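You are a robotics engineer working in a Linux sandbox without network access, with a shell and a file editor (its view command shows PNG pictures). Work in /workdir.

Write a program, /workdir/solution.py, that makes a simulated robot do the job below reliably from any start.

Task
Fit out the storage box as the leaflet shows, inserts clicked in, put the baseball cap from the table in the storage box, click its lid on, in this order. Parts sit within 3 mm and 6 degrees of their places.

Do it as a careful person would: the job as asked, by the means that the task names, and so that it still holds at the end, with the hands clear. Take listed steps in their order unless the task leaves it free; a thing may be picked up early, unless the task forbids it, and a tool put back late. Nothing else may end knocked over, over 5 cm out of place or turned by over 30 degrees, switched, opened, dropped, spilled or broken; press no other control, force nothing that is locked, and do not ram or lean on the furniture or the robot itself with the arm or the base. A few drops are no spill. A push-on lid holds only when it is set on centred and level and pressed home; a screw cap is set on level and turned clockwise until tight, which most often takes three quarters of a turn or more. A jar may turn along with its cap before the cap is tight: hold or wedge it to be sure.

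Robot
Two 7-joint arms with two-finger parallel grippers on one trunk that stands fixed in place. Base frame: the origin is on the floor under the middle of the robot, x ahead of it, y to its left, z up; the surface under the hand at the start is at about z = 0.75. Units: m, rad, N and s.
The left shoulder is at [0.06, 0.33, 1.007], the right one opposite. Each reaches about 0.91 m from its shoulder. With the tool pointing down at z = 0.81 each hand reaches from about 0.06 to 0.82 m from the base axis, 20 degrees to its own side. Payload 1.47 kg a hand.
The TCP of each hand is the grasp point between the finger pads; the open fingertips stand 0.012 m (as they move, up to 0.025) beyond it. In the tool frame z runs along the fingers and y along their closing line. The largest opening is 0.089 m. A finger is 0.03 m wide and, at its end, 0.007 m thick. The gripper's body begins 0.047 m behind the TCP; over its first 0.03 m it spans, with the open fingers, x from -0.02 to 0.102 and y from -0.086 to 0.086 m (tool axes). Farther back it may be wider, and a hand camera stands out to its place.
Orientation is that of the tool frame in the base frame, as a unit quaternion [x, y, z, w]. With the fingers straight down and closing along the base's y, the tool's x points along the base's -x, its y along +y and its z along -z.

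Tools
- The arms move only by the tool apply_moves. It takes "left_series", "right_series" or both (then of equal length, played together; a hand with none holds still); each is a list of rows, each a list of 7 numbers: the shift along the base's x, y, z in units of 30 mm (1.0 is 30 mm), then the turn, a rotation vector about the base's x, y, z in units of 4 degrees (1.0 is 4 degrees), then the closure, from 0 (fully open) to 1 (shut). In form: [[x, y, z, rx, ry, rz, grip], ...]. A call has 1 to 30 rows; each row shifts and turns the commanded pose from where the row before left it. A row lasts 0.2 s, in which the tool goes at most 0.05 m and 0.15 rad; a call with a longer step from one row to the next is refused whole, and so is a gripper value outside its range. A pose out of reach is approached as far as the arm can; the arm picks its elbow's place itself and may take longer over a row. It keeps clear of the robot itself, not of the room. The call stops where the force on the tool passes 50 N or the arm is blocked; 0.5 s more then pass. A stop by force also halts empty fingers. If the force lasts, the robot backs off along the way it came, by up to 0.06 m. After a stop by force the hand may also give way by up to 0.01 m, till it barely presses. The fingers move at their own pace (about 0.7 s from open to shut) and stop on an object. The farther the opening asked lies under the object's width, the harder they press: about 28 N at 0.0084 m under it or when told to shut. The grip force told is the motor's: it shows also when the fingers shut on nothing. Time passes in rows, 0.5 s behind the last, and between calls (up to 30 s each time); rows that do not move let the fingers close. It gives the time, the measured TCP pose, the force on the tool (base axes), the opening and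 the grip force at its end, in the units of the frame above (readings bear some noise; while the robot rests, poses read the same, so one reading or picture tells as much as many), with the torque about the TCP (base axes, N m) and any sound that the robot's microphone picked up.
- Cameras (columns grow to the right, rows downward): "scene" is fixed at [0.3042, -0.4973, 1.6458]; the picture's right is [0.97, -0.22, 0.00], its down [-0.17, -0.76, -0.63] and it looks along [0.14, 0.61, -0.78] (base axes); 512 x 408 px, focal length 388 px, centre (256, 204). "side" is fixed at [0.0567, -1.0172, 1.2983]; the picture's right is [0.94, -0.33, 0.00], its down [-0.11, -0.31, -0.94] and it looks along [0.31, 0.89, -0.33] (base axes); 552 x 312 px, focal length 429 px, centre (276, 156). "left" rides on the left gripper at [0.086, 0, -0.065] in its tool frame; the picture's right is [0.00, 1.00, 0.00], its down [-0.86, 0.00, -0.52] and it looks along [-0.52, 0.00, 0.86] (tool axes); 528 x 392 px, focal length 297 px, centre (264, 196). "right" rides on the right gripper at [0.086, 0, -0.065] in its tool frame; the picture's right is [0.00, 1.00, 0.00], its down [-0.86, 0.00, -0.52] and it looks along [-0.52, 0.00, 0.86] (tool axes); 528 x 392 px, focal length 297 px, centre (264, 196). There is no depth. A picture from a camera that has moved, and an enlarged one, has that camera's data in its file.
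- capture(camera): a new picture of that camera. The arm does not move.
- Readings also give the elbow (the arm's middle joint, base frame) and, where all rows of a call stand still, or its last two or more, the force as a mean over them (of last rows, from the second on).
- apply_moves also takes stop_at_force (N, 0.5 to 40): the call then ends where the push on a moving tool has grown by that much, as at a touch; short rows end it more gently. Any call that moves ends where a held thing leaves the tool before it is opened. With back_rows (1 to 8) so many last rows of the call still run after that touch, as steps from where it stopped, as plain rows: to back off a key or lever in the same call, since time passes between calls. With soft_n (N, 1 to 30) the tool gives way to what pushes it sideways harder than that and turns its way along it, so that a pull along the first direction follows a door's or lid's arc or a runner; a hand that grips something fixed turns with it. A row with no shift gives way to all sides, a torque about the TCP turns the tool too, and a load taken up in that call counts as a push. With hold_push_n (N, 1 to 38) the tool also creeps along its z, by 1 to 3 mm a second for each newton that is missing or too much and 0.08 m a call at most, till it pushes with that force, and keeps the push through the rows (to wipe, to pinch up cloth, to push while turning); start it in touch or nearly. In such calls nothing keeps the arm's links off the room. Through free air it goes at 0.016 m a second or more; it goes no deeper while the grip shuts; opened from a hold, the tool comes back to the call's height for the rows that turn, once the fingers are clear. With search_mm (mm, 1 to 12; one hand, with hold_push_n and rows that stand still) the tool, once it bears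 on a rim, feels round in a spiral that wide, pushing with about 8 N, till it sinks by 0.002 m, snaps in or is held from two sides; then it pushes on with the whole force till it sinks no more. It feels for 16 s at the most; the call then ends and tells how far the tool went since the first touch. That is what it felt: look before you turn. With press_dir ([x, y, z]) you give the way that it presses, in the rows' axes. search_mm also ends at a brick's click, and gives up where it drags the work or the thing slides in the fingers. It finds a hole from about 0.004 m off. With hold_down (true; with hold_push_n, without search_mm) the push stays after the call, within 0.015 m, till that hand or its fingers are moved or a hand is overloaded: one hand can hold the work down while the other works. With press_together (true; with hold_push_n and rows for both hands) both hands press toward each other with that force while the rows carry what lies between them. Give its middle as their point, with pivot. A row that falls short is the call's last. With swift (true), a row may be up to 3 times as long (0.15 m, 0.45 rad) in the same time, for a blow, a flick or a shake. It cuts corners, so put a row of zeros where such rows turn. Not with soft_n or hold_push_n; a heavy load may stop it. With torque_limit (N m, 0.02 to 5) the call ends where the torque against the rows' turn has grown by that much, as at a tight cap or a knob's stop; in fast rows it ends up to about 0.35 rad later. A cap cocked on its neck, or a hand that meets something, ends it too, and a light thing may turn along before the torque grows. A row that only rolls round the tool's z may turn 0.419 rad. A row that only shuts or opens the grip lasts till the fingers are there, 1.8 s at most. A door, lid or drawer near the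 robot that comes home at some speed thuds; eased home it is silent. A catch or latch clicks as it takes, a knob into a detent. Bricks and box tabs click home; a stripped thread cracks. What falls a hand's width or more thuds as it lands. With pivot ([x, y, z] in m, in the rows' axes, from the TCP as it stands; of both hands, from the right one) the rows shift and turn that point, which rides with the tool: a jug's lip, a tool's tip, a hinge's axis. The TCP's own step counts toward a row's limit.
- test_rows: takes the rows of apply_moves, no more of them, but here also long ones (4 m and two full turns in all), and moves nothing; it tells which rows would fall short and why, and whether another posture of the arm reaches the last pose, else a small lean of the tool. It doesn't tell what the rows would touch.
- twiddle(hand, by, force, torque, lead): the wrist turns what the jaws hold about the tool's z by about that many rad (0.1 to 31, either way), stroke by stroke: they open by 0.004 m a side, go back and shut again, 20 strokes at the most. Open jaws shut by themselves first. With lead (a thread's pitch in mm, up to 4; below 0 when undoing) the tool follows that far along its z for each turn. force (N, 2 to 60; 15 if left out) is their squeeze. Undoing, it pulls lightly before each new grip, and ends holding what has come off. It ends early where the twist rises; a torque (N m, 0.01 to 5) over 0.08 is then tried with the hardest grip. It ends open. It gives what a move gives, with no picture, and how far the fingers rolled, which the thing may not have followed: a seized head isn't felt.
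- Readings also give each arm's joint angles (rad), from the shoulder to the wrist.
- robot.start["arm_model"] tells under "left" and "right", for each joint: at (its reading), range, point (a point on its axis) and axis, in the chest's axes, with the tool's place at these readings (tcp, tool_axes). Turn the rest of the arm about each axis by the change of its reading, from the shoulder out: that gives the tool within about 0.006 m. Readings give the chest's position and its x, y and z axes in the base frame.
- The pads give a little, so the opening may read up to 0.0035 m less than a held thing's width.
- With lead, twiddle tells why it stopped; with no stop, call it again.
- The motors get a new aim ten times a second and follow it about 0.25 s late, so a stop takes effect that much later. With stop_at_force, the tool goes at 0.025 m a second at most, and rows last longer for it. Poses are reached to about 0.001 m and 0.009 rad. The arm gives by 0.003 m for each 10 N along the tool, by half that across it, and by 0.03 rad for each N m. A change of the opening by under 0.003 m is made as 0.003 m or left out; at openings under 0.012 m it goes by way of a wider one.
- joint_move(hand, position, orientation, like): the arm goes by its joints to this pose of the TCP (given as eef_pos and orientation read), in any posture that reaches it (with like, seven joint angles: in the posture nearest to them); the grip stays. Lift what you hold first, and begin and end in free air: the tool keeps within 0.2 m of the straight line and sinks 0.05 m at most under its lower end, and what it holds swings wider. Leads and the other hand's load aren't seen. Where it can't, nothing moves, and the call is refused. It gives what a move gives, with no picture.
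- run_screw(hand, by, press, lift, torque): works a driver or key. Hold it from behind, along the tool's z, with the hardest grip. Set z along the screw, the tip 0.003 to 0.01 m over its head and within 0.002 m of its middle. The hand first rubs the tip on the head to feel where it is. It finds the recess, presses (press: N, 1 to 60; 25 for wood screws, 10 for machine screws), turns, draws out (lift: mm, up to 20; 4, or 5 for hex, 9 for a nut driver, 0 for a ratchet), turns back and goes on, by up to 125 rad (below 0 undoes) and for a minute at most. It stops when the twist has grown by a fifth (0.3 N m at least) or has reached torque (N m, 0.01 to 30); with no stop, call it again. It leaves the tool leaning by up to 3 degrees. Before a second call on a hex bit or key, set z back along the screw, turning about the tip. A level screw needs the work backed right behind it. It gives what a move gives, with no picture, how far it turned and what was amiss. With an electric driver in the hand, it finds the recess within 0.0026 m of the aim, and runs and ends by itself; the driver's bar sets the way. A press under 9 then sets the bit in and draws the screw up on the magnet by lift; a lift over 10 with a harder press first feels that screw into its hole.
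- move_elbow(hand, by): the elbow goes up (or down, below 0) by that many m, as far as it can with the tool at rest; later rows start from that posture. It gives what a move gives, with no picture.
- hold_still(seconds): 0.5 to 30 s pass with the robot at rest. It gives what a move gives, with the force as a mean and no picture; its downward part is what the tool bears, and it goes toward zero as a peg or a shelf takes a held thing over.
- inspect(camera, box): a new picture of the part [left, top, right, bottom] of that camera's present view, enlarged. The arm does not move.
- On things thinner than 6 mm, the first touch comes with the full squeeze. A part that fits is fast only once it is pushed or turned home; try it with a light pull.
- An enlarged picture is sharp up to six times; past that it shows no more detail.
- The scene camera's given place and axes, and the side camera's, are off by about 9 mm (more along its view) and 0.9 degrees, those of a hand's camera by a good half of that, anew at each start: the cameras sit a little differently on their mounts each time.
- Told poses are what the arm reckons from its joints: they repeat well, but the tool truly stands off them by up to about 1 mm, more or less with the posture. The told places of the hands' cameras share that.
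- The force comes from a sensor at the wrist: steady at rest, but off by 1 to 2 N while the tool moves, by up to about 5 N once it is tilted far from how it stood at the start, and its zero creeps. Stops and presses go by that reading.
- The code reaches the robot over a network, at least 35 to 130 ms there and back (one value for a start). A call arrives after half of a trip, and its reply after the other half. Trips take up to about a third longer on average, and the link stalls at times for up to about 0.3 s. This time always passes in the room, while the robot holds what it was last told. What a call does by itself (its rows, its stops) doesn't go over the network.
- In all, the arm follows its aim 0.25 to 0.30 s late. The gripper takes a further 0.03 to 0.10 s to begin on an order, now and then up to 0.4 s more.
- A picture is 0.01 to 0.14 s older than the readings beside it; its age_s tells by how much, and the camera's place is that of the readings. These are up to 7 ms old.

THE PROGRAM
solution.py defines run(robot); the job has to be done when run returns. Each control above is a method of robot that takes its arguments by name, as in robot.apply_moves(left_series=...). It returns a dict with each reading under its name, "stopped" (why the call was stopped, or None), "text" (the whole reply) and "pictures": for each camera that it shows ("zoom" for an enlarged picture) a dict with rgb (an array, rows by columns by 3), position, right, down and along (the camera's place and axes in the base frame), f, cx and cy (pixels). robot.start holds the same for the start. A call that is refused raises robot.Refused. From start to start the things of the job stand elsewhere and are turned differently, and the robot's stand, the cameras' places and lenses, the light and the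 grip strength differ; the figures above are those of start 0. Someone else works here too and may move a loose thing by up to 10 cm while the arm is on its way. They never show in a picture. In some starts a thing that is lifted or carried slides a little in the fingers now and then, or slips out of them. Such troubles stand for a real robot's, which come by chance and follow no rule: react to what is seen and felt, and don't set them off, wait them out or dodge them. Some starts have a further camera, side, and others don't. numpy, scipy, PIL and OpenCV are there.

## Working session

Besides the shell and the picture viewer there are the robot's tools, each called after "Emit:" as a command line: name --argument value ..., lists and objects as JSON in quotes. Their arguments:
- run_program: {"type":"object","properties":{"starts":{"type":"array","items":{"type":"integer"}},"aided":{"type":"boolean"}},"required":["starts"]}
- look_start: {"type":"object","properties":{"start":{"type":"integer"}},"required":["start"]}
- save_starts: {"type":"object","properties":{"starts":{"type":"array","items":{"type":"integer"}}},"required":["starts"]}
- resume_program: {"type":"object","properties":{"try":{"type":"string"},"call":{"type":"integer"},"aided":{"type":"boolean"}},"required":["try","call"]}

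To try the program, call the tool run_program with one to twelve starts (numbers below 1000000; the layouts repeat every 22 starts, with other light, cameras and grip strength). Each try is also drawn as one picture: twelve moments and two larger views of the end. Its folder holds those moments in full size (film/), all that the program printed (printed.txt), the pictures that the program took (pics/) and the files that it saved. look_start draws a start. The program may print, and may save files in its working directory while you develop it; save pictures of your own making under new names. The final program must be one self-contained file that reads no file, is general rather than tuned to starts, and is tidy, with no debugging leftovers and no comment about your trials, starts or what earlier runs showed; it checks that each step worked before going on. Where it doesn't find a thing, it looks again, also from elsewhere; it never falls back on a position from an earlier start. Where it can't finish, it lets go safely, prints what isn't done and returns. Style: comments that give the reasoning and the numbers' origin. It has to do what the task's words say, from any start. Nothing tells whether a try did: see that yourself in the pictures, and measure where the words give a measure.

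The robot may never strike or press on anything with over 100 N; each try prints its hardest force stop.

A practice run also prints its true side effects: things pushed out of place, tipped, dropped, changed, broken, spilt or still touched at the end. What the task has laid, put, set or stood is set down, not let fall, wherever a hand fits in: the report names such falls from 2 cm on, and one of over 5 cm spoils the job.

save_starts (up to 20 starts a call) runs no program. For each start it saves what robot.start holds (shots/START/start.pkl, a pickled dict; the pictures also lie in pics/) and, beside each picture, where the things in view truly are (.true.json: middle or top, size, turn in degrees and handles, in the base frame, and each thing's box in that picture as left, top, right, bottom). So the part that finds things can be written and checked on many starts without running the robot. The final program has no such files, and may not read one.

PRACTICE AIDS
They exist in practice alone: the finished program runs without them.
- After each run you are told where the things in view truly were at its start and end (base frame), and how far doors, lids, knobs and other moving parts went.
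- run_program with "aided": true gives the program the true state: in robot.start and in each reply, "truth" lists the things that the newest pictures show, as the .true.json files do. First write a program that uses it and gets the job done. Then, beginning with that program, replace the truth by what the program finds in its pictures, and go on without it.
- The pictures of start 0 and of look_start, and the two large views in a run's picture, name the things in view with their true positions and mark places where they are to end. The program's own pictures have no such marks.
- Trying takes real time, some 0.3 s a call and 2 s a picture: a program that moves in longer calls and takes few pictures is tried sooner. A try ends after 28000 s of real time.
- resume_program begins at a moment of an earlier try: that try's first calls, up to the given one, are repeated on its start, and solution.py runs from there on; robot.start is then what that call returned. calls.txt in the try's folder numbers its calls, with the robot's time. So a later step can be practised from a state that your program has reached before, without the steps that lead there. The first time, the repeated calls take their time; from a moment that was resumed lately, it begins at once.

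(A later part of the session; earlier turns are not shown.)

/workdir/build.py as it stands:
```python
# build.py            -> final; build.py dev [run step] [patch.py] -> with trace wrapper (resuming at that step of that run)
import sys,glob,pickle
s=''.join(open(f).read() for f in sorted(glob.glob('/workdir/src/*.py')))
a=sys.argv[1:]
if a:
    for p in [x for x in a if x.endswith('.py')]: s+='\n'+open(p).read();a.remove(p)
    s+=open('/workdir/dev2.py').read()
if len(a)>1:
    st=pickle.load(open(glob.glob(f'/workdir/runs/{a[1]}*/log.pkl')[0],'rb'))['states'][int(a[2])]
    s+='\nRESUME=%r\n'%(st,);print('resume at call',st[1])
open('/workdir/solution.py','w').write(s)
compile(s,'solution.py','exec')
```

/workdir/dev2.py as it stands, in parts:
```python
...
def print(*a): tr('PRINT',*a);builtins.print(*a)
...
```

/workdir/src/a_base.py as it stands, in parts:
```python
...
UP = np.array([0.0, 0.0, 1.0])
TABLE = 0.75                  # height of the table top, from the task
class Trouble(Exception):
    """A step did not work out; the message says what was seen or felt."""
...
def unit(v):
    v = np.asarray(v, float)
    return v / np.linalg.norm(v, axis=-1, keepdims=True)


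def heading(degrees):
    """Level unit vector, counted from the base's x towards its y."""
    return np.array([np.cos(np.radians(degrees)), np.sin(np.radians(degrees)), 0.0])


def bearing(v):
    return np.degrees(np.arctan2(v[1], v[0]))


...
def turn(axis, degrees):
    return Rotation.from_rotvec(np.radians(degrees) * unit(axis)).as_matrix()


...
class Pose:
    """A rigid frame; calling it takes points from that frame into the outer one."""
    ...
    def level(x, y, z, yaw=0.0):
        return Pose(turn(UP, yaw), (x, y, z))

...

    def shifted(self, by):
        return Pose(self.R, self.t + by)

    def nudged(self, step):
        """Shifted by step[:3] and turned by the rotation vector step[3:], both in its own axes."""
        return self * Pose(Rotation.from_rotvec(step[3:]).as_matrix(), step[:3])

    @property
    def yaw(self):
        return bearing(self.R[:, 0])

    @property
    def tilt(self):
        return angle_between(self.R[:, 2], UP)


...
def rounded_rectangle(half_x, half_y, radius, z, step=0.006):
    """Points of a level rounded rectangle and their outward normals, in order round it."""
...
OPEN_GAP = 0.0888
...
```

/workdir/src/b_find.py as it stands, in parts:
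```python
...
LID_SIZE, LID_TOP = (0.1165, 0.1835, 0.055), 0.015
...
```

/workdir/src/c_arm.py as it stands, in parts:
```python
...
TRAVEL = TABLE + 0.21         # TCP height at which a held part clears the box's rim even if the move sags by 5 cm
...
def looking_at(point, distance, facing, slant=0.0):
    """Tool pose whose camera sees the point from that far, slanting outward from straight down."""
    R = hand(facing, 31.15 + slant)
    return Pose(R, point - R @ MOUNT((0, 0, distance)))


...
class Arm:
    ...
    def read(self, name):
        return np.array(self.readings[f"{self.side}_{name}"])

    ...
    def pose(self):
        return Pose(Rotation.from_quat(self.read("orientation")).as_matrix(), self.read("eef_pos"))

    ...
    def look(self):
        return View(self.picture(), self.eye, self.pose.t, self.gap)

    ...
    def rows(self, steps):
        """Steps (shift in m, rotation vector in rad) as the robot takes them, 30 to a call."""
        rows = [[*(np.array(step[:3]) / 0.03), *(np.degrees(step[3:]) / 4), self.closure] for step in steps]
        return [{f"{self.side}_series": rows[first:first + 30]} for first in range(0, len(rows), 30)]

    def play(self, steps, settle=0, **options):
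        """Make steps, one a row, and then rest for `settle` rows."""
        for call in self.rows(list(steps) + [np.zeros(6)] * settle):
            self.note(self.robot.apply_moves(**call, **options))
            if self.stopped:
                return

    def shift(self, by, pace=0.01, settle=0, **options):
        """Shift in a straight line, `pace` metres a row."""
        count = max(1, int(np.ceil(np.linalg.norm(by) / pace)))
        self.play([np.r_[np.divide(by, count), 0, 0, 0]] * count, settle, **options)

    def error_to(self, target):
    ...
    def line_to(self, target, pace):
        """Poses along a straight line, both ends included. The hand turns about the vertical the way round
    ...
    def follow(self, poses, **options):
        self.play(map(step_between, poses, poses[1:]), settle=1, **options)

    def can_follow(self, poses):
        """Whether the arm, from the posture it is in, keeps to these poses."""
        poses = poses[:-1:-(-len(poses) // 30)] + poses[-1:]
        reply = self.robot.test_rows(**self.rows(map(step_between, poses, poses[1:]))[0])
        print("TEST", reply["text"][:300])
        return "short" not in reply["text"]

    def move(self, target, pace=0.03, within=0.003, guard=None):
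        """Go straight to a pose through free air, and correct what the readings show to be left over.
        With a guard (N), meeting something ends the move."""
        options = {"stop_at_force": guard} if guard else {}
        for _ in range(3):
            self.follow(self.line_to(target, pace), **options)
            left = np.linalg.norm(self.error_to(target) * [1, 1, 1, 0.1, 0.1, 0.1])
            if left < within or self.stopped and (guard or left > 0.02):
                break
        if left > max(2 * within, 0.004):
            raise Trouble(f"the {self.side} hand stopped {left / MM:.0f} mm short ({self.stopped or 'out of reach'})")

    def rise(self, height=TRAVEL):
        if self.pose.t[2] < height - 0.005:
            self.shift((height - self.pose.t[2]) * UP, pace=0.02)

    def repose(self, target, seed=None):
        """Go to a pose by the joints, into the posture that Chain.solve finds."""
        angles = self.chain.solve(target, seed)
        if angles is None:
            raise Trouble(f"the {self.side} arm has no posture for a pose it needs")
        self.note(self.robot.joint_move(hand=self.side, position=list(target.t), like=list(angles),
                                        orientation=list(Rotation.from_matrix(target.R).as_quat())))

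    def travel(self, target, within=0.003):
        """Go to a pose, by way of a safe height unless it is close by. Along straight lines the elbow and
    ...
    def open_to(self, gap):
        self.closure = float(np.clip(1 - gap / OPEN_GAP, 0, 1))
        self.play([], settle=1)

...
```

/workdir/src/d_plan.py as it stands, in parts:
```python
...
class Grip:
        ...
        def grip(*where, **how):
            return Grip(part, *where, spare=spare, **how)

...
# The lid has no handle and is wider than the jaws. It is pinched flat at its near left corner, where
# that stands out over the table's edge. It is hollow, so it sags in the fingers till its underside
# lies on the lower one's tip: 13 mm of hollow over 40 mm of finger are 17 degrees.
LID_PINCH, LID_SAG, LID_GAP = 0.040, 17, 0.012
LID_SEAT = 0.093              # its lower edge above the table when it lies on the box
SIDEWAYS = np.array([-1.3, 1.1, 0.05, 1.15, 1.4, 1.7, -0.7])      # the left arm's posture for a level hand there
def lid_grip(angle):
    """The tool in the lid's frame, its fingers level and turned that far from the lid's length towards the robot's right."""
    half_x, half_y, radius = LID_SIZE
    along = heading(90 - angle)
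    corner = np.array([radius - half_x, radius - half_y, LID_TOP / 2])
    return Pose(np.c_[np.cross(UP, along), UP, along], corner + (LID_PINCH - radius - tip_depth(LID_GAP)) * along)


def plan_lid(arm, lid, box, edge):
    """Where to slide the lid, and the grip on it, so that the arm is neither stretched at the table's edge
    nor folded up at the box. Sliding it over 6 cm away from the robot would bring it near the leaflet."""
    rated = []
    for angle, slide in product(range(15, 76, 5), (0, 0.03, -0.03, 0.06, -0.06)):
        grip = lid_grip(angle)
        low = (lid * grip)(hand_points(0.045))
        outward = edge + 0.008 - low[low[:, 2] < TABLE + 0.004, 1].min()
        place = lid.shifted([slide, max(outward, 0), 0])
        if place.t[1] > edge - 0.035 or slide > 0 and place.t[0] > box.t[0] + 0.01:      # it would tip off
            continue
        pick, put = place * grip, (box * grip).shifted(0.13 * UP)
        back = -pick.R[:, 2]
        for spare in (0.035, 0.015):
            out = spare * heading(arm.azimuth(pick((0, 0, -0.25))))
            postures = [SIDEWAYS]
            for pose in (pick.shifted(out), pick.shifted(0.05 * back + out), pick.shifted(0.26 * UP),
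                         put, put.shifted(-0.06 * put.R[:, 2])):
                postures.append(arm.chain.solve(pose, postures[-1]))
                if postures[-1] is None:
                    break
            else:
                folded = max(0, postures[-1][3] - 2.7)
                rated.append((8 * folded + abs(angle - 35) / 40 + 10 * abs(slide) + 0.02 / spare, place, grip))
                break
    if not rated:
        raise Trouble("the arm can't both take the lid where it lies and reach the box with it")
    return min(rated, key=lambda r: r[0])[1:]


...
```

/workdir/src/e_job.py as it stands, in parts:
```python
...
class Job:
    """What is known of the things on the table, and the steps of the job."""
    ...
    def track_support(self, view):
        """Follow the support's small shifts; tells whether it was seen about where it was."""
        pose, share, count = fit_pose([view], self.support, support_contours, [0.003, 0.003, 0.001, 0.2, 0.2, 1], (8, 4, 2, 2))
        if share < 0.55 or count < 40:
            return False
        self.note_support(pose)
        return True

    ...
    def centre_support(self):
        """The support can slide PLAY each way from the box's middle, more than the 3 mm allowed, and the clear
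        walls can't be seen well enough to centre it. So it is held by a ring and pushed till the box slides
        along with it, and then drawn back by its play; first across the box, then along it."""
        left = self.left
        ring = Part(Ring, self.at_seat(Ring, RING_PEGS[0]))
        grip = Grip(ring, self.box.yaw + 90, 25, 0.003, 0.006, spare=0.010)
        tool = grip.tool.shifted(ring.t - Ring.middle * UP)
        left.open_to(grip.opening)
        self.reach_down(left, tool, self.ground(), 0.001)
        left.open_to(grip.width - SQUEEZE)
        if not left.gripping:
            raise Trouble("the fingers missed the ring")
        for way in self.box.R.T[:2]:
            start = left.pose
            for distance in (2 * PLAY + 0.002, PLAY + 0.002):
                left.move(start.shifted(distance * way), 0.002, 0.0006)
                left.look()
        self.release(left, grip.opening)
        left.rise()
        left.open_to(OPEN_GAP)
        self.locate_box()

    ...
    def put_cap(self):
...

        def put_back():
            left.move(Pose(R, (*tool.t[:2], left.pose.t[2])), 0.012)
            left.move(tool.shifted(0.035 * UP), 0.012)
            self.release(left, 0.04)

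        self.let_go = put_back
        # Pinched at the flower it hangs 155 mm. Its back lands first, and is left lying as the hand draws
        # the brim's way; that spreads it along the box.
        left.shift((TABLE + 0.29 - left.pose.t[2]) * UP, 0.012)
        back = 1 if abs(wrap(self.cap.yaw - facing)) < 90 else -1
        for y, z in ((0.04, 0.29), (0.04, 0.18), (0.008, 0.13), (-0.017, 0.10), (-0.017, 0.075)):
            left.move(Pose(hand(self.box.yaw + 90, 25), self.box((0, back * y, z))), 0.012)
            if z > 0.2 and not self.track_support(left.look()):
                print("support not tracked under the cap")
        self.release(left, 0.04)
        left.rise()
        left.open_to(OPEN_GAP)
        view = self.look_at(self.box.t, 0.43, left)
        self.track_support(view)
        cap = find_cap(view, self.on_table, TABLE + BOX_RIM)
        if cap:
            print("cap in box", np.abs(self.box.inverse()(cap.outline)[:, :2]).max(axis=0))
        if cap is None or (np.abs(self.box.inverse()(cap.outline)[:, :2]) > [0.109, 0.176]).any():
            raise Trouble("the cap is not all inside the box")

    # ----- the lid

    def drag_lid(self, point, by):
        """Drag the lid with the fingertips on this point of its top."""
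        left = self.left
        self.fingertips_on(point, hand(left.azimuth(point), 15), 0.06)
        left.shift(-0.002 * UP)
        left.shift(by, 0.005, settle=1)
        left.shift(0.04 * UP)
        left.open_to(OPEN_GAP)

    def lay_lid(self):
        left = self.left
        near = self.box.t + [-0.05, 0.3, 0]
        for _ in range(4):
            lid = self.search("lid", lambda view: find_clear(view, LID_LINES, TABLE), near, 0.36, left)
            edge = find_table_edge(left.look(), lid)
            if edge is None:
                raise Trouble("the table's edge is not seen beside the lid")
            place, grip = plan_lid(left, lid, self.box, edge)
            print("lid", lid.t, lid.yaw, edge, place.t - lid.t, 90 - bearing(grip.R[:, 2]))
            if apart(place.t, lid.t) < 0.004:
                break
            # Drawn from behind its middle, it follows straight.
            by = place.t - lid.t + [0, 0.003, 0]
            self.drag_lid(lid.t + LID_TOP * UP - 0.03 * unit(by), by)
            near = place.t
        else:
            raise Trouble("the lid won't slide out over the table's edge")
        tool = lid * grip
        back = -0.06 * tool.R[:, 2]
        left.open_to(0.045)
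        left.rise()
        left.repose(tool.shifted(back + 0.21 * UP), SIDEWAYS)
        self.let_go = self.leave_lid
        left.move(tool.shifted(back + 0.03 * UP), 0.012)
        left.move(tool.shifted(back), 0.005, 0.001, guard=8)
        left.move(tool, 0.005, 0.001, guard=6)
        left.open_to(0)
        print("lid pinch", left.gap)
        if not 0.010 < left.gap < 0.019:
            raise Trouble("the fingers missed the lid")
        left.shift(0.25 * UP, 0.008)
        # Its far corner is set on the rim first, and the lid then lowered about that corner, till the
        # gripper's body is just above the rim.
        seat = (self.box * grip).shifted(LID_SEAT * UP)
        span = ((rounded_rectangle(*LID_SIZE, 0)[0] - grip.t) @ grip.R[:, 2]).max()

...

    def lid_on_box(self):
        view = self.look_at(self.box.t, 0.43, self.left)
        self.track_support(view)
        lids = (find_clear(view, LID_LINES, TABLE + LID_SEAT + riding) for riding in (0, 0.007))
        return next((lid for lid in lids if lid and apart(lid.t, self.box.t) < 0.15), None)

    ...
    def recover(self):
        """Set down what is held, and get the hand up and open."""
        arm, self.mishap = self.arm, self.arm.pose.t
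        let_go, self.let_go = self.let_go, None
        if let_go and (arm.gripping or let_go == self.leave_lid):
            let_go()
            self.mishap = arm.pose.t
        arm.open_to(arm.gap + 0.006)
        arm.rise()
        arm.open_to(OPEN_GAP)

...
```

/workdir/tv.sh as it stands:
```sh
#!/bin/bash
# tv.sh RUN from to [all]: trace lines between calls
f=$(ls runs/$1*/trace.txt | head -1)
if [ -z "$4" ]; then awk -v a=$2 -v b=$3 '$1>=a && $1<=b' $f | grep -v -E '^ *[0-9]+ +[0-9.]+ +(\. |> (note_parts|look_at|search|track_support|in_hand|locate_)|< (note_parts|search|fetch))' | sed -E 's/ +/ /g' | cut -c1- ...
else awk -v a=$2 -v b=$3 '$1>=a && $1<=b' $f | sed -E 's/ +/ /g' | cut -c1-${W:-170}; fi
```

```bash
cd /workdir && grep -n "lid" runs/028*/trace.txt | head -30 | sed -E 's/ +/ /g' | cut -c1-200; sed -n 325,365p src/a_base.py
```

```text
9: 198 284.9 PIC 0 left age box [0.454, 0.299, 0.8] y-90.0 t0; support [0.456, 0.301, 0.774] y-90.0 t0; im rest [0.358, 0.302, 0.765] y-90.0 t0; ar ring [0.464, 0.301, 0.763] y-10.0 t0; capsule [0.408
181: 304 433.4 ==== step 7 clicking the lid on
182: 304 433.4 > close_lid
183: 304 433.4 > lid_on_box
189: 306 434.5 > lay_lid
190: 306 434.5 > search lid . [0.401 0.6054 0.75 ] 0.3600 left
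198: 310 441.0 PRINT lid [0.4044 0.6118 0.75 ] -92.16716454644342 0.6968779584853234 [0. 0.0227 0. ] 45.0
199: 310 441.0 > drag_lid [0.4044 0.5818 0.765 ] [0. 0.0257 0. ]
220: 323 462.9 > search lid . [0.4044 0.6345 0.75 ] 0.3600 left
226: 327 468.0 PIC 23 left box lid [0.406, 0.636, 0.758] y-92.0 t0
229: 328 468.0 PRINT lid [0.4056 0.6349 0.75 ] -92.0862600192725 0.6978573759698263 [0. 0.0008 0. ] 45.0
239: 336 485.7 PRINT lid pinch 0.0147
243: 339 495.8 PRINT clicking the lid on: what the left hand held has slipped out
245: 339 495.8 > leave_lid
256: 348 509.9 > close_lid
257: 348 509.9 > lid_on_box
260: 350 510.9 PIC 25 left age box [0.457, 0.291, 0.8] y-87.0 t0; support [0.457, 0.293, 0.774] y-87.0 t0; im rest [0.359, 0.289, 0.765] y-87.0 t0; ar ring [0.465, 0.293, 0.763] y-8.0 t0; ar ring [0.4
263: 350 510.9 > lay_lid
264: 350 510.9 > search lid . [0.4058 0.591 0.75 ] 0.3600 left
335: 392 566.6 PRINT clicking the lid on: the lid is nowhere to be seen
339: 394 569.8 PRINT Not done: clicking the lid on
    order = cv2.convexHull(pixels.astype(np.float32), returnPoints=False)[:, 0]
    loop = vertices[np.r_[order, order[0]]]
    run = np.r_[0, np.cumsum(np.linalg.norm(np.diff(pixels[np.r_[order, order[0]]], axis=0), axis=1))]
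    marks = (np.arange(count) + 0.5) * run[-1] / count
    points = np.stack([np.interp(marks, run, loop[:, k]) for k in range(3)], axis=1)
    tangents = unit(np.diff(loop, axis=0)[np.searchsorted(run, marks) - 1])
    return Contour(points, unit(points - vertices.mean(axis=0)), channel, "fall", least, tangents)


def fit_pose(views, guess, contours, leeway, reaches):
    """Move a guessed pose till the model's contours lie on the pictures' edges.
    contours(view, pose) gives the model; leeway tells how far the guess may be off along and about
    its own axes (m, degrees; 0 holds that one); reaches are the search widths in pixels, coarse to fine.
    Gives the pose, the share of visible points that agree within a pixel, and their number."""
    leeway = np.array(leeway, float) * np.repeat([1, np.pi / 180], 3)
    loose = leeway > 0
    spread = np.zeros(loose.sum())

    def posed(x):
        step = np.zeros(6)
        step[loose] = x * leeway[loose]
        return guess.nudged(step)

    def misses(x):
        pose = posed(x)
        return np.concatenate([((view.project(pose(points)) - found) * normals).sum(axis=1)
                               for view, points, found, normals, _ in matches])

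    for reach in reaches:
        pose = posed(spread)
        matches = [(view, *contour.match(view, pose, reach)) for view in views for contour in contours(view, pose)]
        # Reweighted Gauss-Newton steps: stray edges count less and less, and the guess holds what is not seen.
        scale = max(0.4, reach / 4)
        for _ in range(6):
            miss = misses(spread)
            slope = np.stack([(misses(spread + 1e-3 * e) - miss) / 1e-3 for e in np.eye(len(spread))], axis=1)
            weighted = slope.T / (1 + (miss / scale) ** 2) / scale ** 2
            spread -= np.linalg.solve(weighted @ slope + np.eye(len(spread)), weighted @ miss + spread)
    agreeing = int((np.abs(misses(spread)) < 1).sum())
    return posed(spread), agreeing / max(1, sum(match[-1] for match in matches)), agreeing
```

```bash
cd /workdir && W=220 ./tv.sh 028 327 350 all; cat exp/e8.py | head -80
```

```text
 327 468.0 PIC 23 left box lid [0.406, 0.636, 0.758] y-92.0 t0
 327 468.0 < search P([0.4056 0.6349 0.75 ] yaw -92.1 tilt 0.0)
 328 468.0 PIC 24 left 
 328 468.0 PRINT lid [0.4056 0.6349 0.75 ] -92.0862600192725 0.6978573759698263 [0. 0.0008 0. ] 45.0
 329 470.6 . l apply 1 [0.3638 0.6345 1.0096] F [-0.7 0.7 0.7] g 0.0448 0.0 
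 329 470.6 > repose P([0.2114 0.7742 0.9675] yaw 42.9 tilt 90.0) [-1.3 1.1 0.05 1.15 1.4 1.7 -0.7 ]
 330 473.2 . l joint 0 [0.2108 0.7743 0.9683] F [-2.2 2. 3.2] g 0.0448 0.1 
 331 477.2 . l apply 17 [0.2114 0.7742 0.7865] F [-2.5 1.8 3.3] g 0.0448 0.1 
 332 479.1 . l apply 7 [0.2112 0.7742 0.758 ] F [-2.5 2. 3.7] g 0.0448 0.2 
 333 482.6 . l apply 14 [0.253 0.73 0.7581] F [-2.6 1.7 3.3] g 0.0448 0.1 
 334 483.5 . l apply 2 [0.252 0.7295 0.757 ] F [-2.1 2. 3.1] g 0.0448 0.0 
 335 484.5 . l apply 2 [0.2525 0.7307 0.7578] F [-2.4 1.8 3.3] g 0.0448 0.1 
 336 485.7 . l apply 1 [0.2528 0.7303 0.7587] F [-2.7 2.3 5.1] g 0.0147 27.8 
 336 485.7 PRINT lid pinch 0.0147
 337 492.3 . l apply 30 [0.2527 0.7307 0.9921] F [-2.7 2.5 2.5] g 0.0104 27.6 
 338 493.3 . l apply 2 [0.2528 0.7305 1.0077] F [-2.6 2.1 1.9] g 0.0104 27.7 
 339 495.8 . l apply 25 [0.2758 0.5868 1.0071] F [-2.5 2.3 3.2] g 0.0 23.0 stopped in row 10 (left hand): the held thing left the tool; the commanded pose is now the measured one 
 339 495.8 PRINT clicking the lid on: what the left hand held has slipped out
 339 495.8 > recover
 339 495.8 > leave_lid
 340 496.8 . l apply 1 [0.2758 0.5868 1.007 ] F [-2.5 2.3 3.1] g 0.0221 0.1 
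 341 500.3 . l apply 15 [0.2458 0.6189 0.9993] F [-2.5 2.2 2.8] g 0.0221 0.2 
 342 502.5 . l apply 8 [0.2244 0.6406 0.9999] F [-2.2 1.3 2.5] g 0.0221 0.2 
 343 503.5 . l apply 2 [0.2243 0.6407 1.0296] F [-2.7 2.3 3.4] g 0.0221 0.1 
 343 503.5 > repose P([0.4107 0.3054 1.0797] yaw 0.0 tilt 148.8)
 344 506.1 . l joint 0 [0.4106 0.305 1.0801] F [-0.5 0.5 0.4] g 0.0221 0.0 
 345 507.1 . l apply 2 [0.4107 0.3049 1.079 ] F [-0.5 0.6 0.3] g 0.0221 0.1 
 346 508.3 . l apply 1 [0.4107 0.3049 1.079 ] F [-0.6 0.8 0.3] g 0.0888 0.0 
 347 509.1 . l apply 1 [0.4107 0.3049 1.079 ] F [-0.5 0.6 0.4] g 0.0888 0.1 
 348 509.9 . l apply 1 [0.4107 0.3049 1.079 ] F [-0.4 0.5 0.3] g 0.0888 0.0 
 348 509.9 > close_lid
 348 509.9 > lid_on_box
 348 509.9 > look_at [0.451 0.3054 0.75 ] 0.4300 left
 349 510.9 . l apply 2 [0.4112 0.3061 1.0801] F [-0.8 0.5 0.9] g 0.0888 0.0 
 350 510.9 PIC 25 left age box [0.457, 0.291, 0.8] y-87.0 t0; support [0.457, 0.293, 0.774] y-87.0 t0; im rest [0.359, 0.289, 0.765] y-87.0 t0; ar ring [0.465, 0.293, 0.763] y-8.0 t0; ar ring [0.407, -0.331, 0.763] y-1.0
 350 510.9 > track_support .
 350 510.9 < track_support True
 350 510.9 > lay_lid
 350 510.9 > search lid . [0.4058 0.591 0.75 ] 0.3600 left
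 350 510.9 > look_at [0.4058 0.591 0.75 ] 0.3600 left
 350 510.9 > repose P([0.3655 0.591 1.0097] yaw 0.0 tilt 148.8)
def others(robot):
    robot.capture(camera='scene');robot.capture(camera='side')
def st(n):
    t=tru(n);print('   ',n,t['centre'],t['yaw'],t['tilt'],t['foot_top_z'])
def experiment(robot):
    L,R=resume(robot);L.closure=1.;L.play([],1)
    lid=Pose.level(.5978,.7525,.75,-91.85);az=-29.85
    held=Pose(np.c_[heading(az+90),UP,heading(az)],[.4367,.8379,.7575]).inverse()*lid
    box=Pose.level(.6517,.4012,.85-.008,-89.7)
    T=box*held.inverse();f=T.R[:,2];span=.385
    def at(d,over=.006): return T.shifted(span*np.sin(np.radians(d))*UP+(over+span*(1-np.cos(np.radians(d))))*f)
    R.move(looking_at(np.array([.62,.42,.84]),.42,65,55))
    L.move(at(17).shifted(.05*UP),.015,.001);say(L,'over');L.look();R.look();st('box lid');print(L.read('joint angles'))
    for d in(17,13,9,5.5):
        L.move(at(d),.005,.001,guard=6);say(L,d);L.look();R.look();st('box lid');st('storage box')
    L.open_to(.022);say(L,'open');R.look();st('box lid')
    for k in range(5):
        L.shift(-.011*f-.002*UP*(k<4),.003,1);say(L,'out');R.look();st('box lid');st('storage box')
    L.shift(-.02*f);L.shift(.15*UP);L.repose(looking_at(np.array([.652,.4,.86]),.3,0));L.open_to(1);L.look();st('box lid');others(robot)
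```

```bash
cd /workdir && cat > exp/p3.py <<'EOF'
def _x(self):
    global LID_PINCH
    left=self.left
    def tru():
        a=self.robot.capture(camera='scene');t=[t for t in a['truth'] if t['name']=='box lid'][0];return t
    def st(tag):
        t=tru();print(tag,left.pose.t,left.gap,left.read('moment'),t['centre'],t['yaw'],t.get('tilt'),t.get('foot_top_z'));return t
    self.drag_lid(np.array([.4056,.605,.765]),np.array([0,.020,0]))
    first=True
    for depth,angle in((.040,45),(.048,45),(.056,45),(.056,30),(.033,45)):
        t=st('lying');lid=Pose.level(*t['centre'][:2],TABLE,t['yaw']);LID_PINCH=depth
        tool=lid*lid_grip(angle);back=-0.07*tool.R[:,2]
        left.open_to(.045)
        if first:
            left.rise();left.repose(tool.shifted(back+.21*UP),SIDEWAYS);left.move(tool.shifted(back+.03*UP),.012);first=False
        left.move(tool.shifted(back),.005,.001,guard=8);left.move(tool,.005,.001,guard=6);left.open_to(0);st('pinch %s %s'%(depth,angle))
        left.shift(.22*UP,.008);st('  up');left.shift(-.03*tool.R[:,0],.015);left.shift(.03*tool.R[:,0],.015,settle=5);st('  later')
        left.move(tool.shifted(.02*UP),.01);left.move(tool,.004);left.open_to(.045);left.shift(back,.005)
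Job.steps=lambda self:[0]*7+[('x',partial(_x,self))]
TRIES=1
EOF
python3 build.py dev 028 7 exp/p3.py; sed -n 325,332p runs/028*/calls.txt | cut -c1-150; ls runs/028*/
```

```text
resume at call 304
325 467.0 s joint_move
326 468.0 s apply_moves
327 468.1 s capture
328 468.8 s capture
329 470.6 s apply_moves
330 473.2 s joint_move
331 477.2 s apply_moves
332 479.1 s apply_moves
calls.txt
film
film.png
log.pkl
pics
printed.txt
solution.py
trace.txt
```

Emit:
resume_program --try "028_start9" --call 328 --aided true

```text
start 9: the program ran to its end; ended at 660 s after 103 calls; force stops 0; side effects: none; picture: runs/031_start9/film.png
truly, at the start (base frame, m): storage box middle [0.457, 0.298, 0.8], turned -90.0 degrees; crown support middle [0.4, 0.08, 0.779], turned 91.0 degrees; brim rest middle [0.294, -0.309, 0.768], turned -45.0 degrees; cedar ring middle [0.272, -0.2, 0.766], turned -92.0 degrees; drying capsule middle [0.408, -0.244, 0.768], turned 54.0 degrees; cedar ring middle [0.407, -0.331, 0.763], turned -1.0 degrees; drying capsule middle [0.349, -0.191, 0.768], turned 66.0 degrees; baseball cap middle [0.66, 0.045, 0.766], its own corners [[0.522, 0.125, 0.766], [0.525, -0.022, 0.757], [0.74, -0.03, 0.768], [0.734, 0.101, 0.756]], 73% lying open; storage box top [0.457, 0.298, 0.753], turned -90.0 degrees; box lid middle [0.405, 0.613, 0.758], turned -92.0 degrees; cap storage board middle [0.346, -0.077, 0.754], turned -92.0 degrees
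truly, at the end (base frame, m): storage box middle [0.451, 0.307, 0.8], turned -90.0 degrees; crown support middle [0.452, 0.307, 0.774], turned -90.0 degrees; brim rest middle [0.354, 0.307, 0.765], turned -90.0 degrees; cedar ring middle [0.46, 0.307, 0.763], turned -10.0 degrees; drying capsule middle [0.408, -0.244, 0.768], turned 54.0 degrees; cedar ring middle [0.407, -0.331, 0.763], turned -1.0 degrees; drying capsule middle [0.349, -0.191, 0.768], turned 66.0 degrees; baseball cap middle [0.465, 0.31, 0.784], its own corners [[0.316, 0.348, 0.77], [0.366, 0.215, 0.755], [0.571, 0.27, 0.786], [0.507, 0.346, 0.756]], 58% lying open; storage box top [0.451, 0.307, 0.753], turned -90.0 degrees; box lid middle [0.406, 0.657, 0.758], turned -91.0 degrees; cap brush middle [0.509, -0.628, 0.766], turned -62.0 degrees; lint roller roll middle [0.522, -0.807, 0.776], turned to 0.0 degrees (shut 0.0, open 360.0); lint roller middle [0.515, -0.858, 0.776], turned 82.0 degrees; sponge middle [0.69, -0.685, 0.766]
truly, parts that move: lint roller roll turns from 0 (shut) to 360 (open) degrees: 0 at the start, 0 to 0 on the way, 0 at the end
lying [0.4105 0.6287 0.8271] 0.0883 [-0.05 -0.03  0.  ] [0.407, 0.655, 0.758] -92.0 0 [0.75, 0.765]
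pinch 0.04 45 [0.2536 0.7499 0.7586] 0.0147 [-0.09 -0.11  0.23] [0.408, 0.656, 0.758] -92.0 0 [0.75, 0.765]
  up [0.2534 0.7503 0.9779] 0.0104 [0.35 0.43 0.16] [0.401, 0.663, 0.92] -93.0 19 [0.845, 0.996]
  later [0.2528 0.7507 0.9785] 0.0104 [0.38 0.47 0.16] [0.401, 0.663, 0.92] -93.0 19 [0.845, 0.996]
lying [0.2046 0.7994 0.756 ] 0.0448 [0.31 0.33 0.18] [0.409, 0.654, 0.758] -92.0 0 [0.75, 0.765]
pinch 0.048 45 [0.2624 0.7416 0.7608] 0.0125 [-0.16 -0.02  0.22] [0.409, 0.655, 0.758] -92.0 0 [0.75, 0.765]
  up [0.261  0.7429 0.9788] 0.0131 [0.38 0.45 0.18] [0.408, 0.657, 0.97] -92.0 2 [0.954, 0.985]
  later [0.2612 0.7429 0.9788] 0.0131 [0.43 0.48 0.2 ] [0.408, 0.657, 0.97] -92.0 2 [0.954, 0.985]
lying [0.2114 0.7941 0.751 ] 0.0451 [0.28 0.29 0.22] [0.407, 0.656, 0.758] -91.0 0 [0.75, 0.765]
pinch 0.056 45 [0.2645 0.7378 0.762 ] 0.0091 [-0.01 -0.01  0.11] [0.408, 0.656, 0.758] -91.0 0 [0.75, 0.766]
  up [0.2632 0.7374 0.9791] 0.0072 [0.35 0.44 0.17] [0.405, 0.658, 0.951] -91.0 8 [0.914, 0.989]
  later [0.2632 0.7371 0.9789] 0.0072 [0.37 0.46 0.16] [0.405, 0.658, 0.951] -91.0 8 [0.914, 0.989]
lying [0.215  0.7862 0.7487] 0.0445 [0.28 0.32 0.13] [0.405, 0.658, 0.758] -91.0 0 [0.75, 0.765]
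pinch 0.056 30 [0.2577 0.7348 0.7619] 0.0096 [-0.08 -0.01  0.01] [0.406, 0.658, 0.758] -91.0 0 [0.75, 0.766]
  up [0.2572 0.7338 0.978 ] 0.0091 [0.24 0.48 0.  ] [0.405, 0.658, 0.967] -91.0 2 [0.951, 0.983]
  later [0.2574 0.7339 0.9786] 0.0091 [0.28 0.55 0.02] [0.405, 0.658, 0.967] -91.0 2 [0.951, 0.984]
lying [0.1964 0.7684 0.7495] 0.0448 [0.22 0.41 0.01] [0.406, 0.659, 0.758] -91.0 0 [0.75, 0.765]
pinch 0.033 45 [0.2464 0.7557 0.7584] 0.0152 [0.06 0.01 0.09] [0.406, 0.659, 0.758] -91.0 0 [0.75, 0.765]
  up [0.2455 0.7554 0.9794] 0.0109 [0.39 0.48 0.18] [0.397, 0.668, 0.918] -93.0 20 [0.838, 0.997]
  later [0.2457 0.7556 0.979 ] 0.0096 [0.42 0.51 0.13] [0.394, 0.67, 0.907] -94.0 23 [0.816, 0.999]
The box is fitted out, the cap is in it and the lid is clicked on.
```

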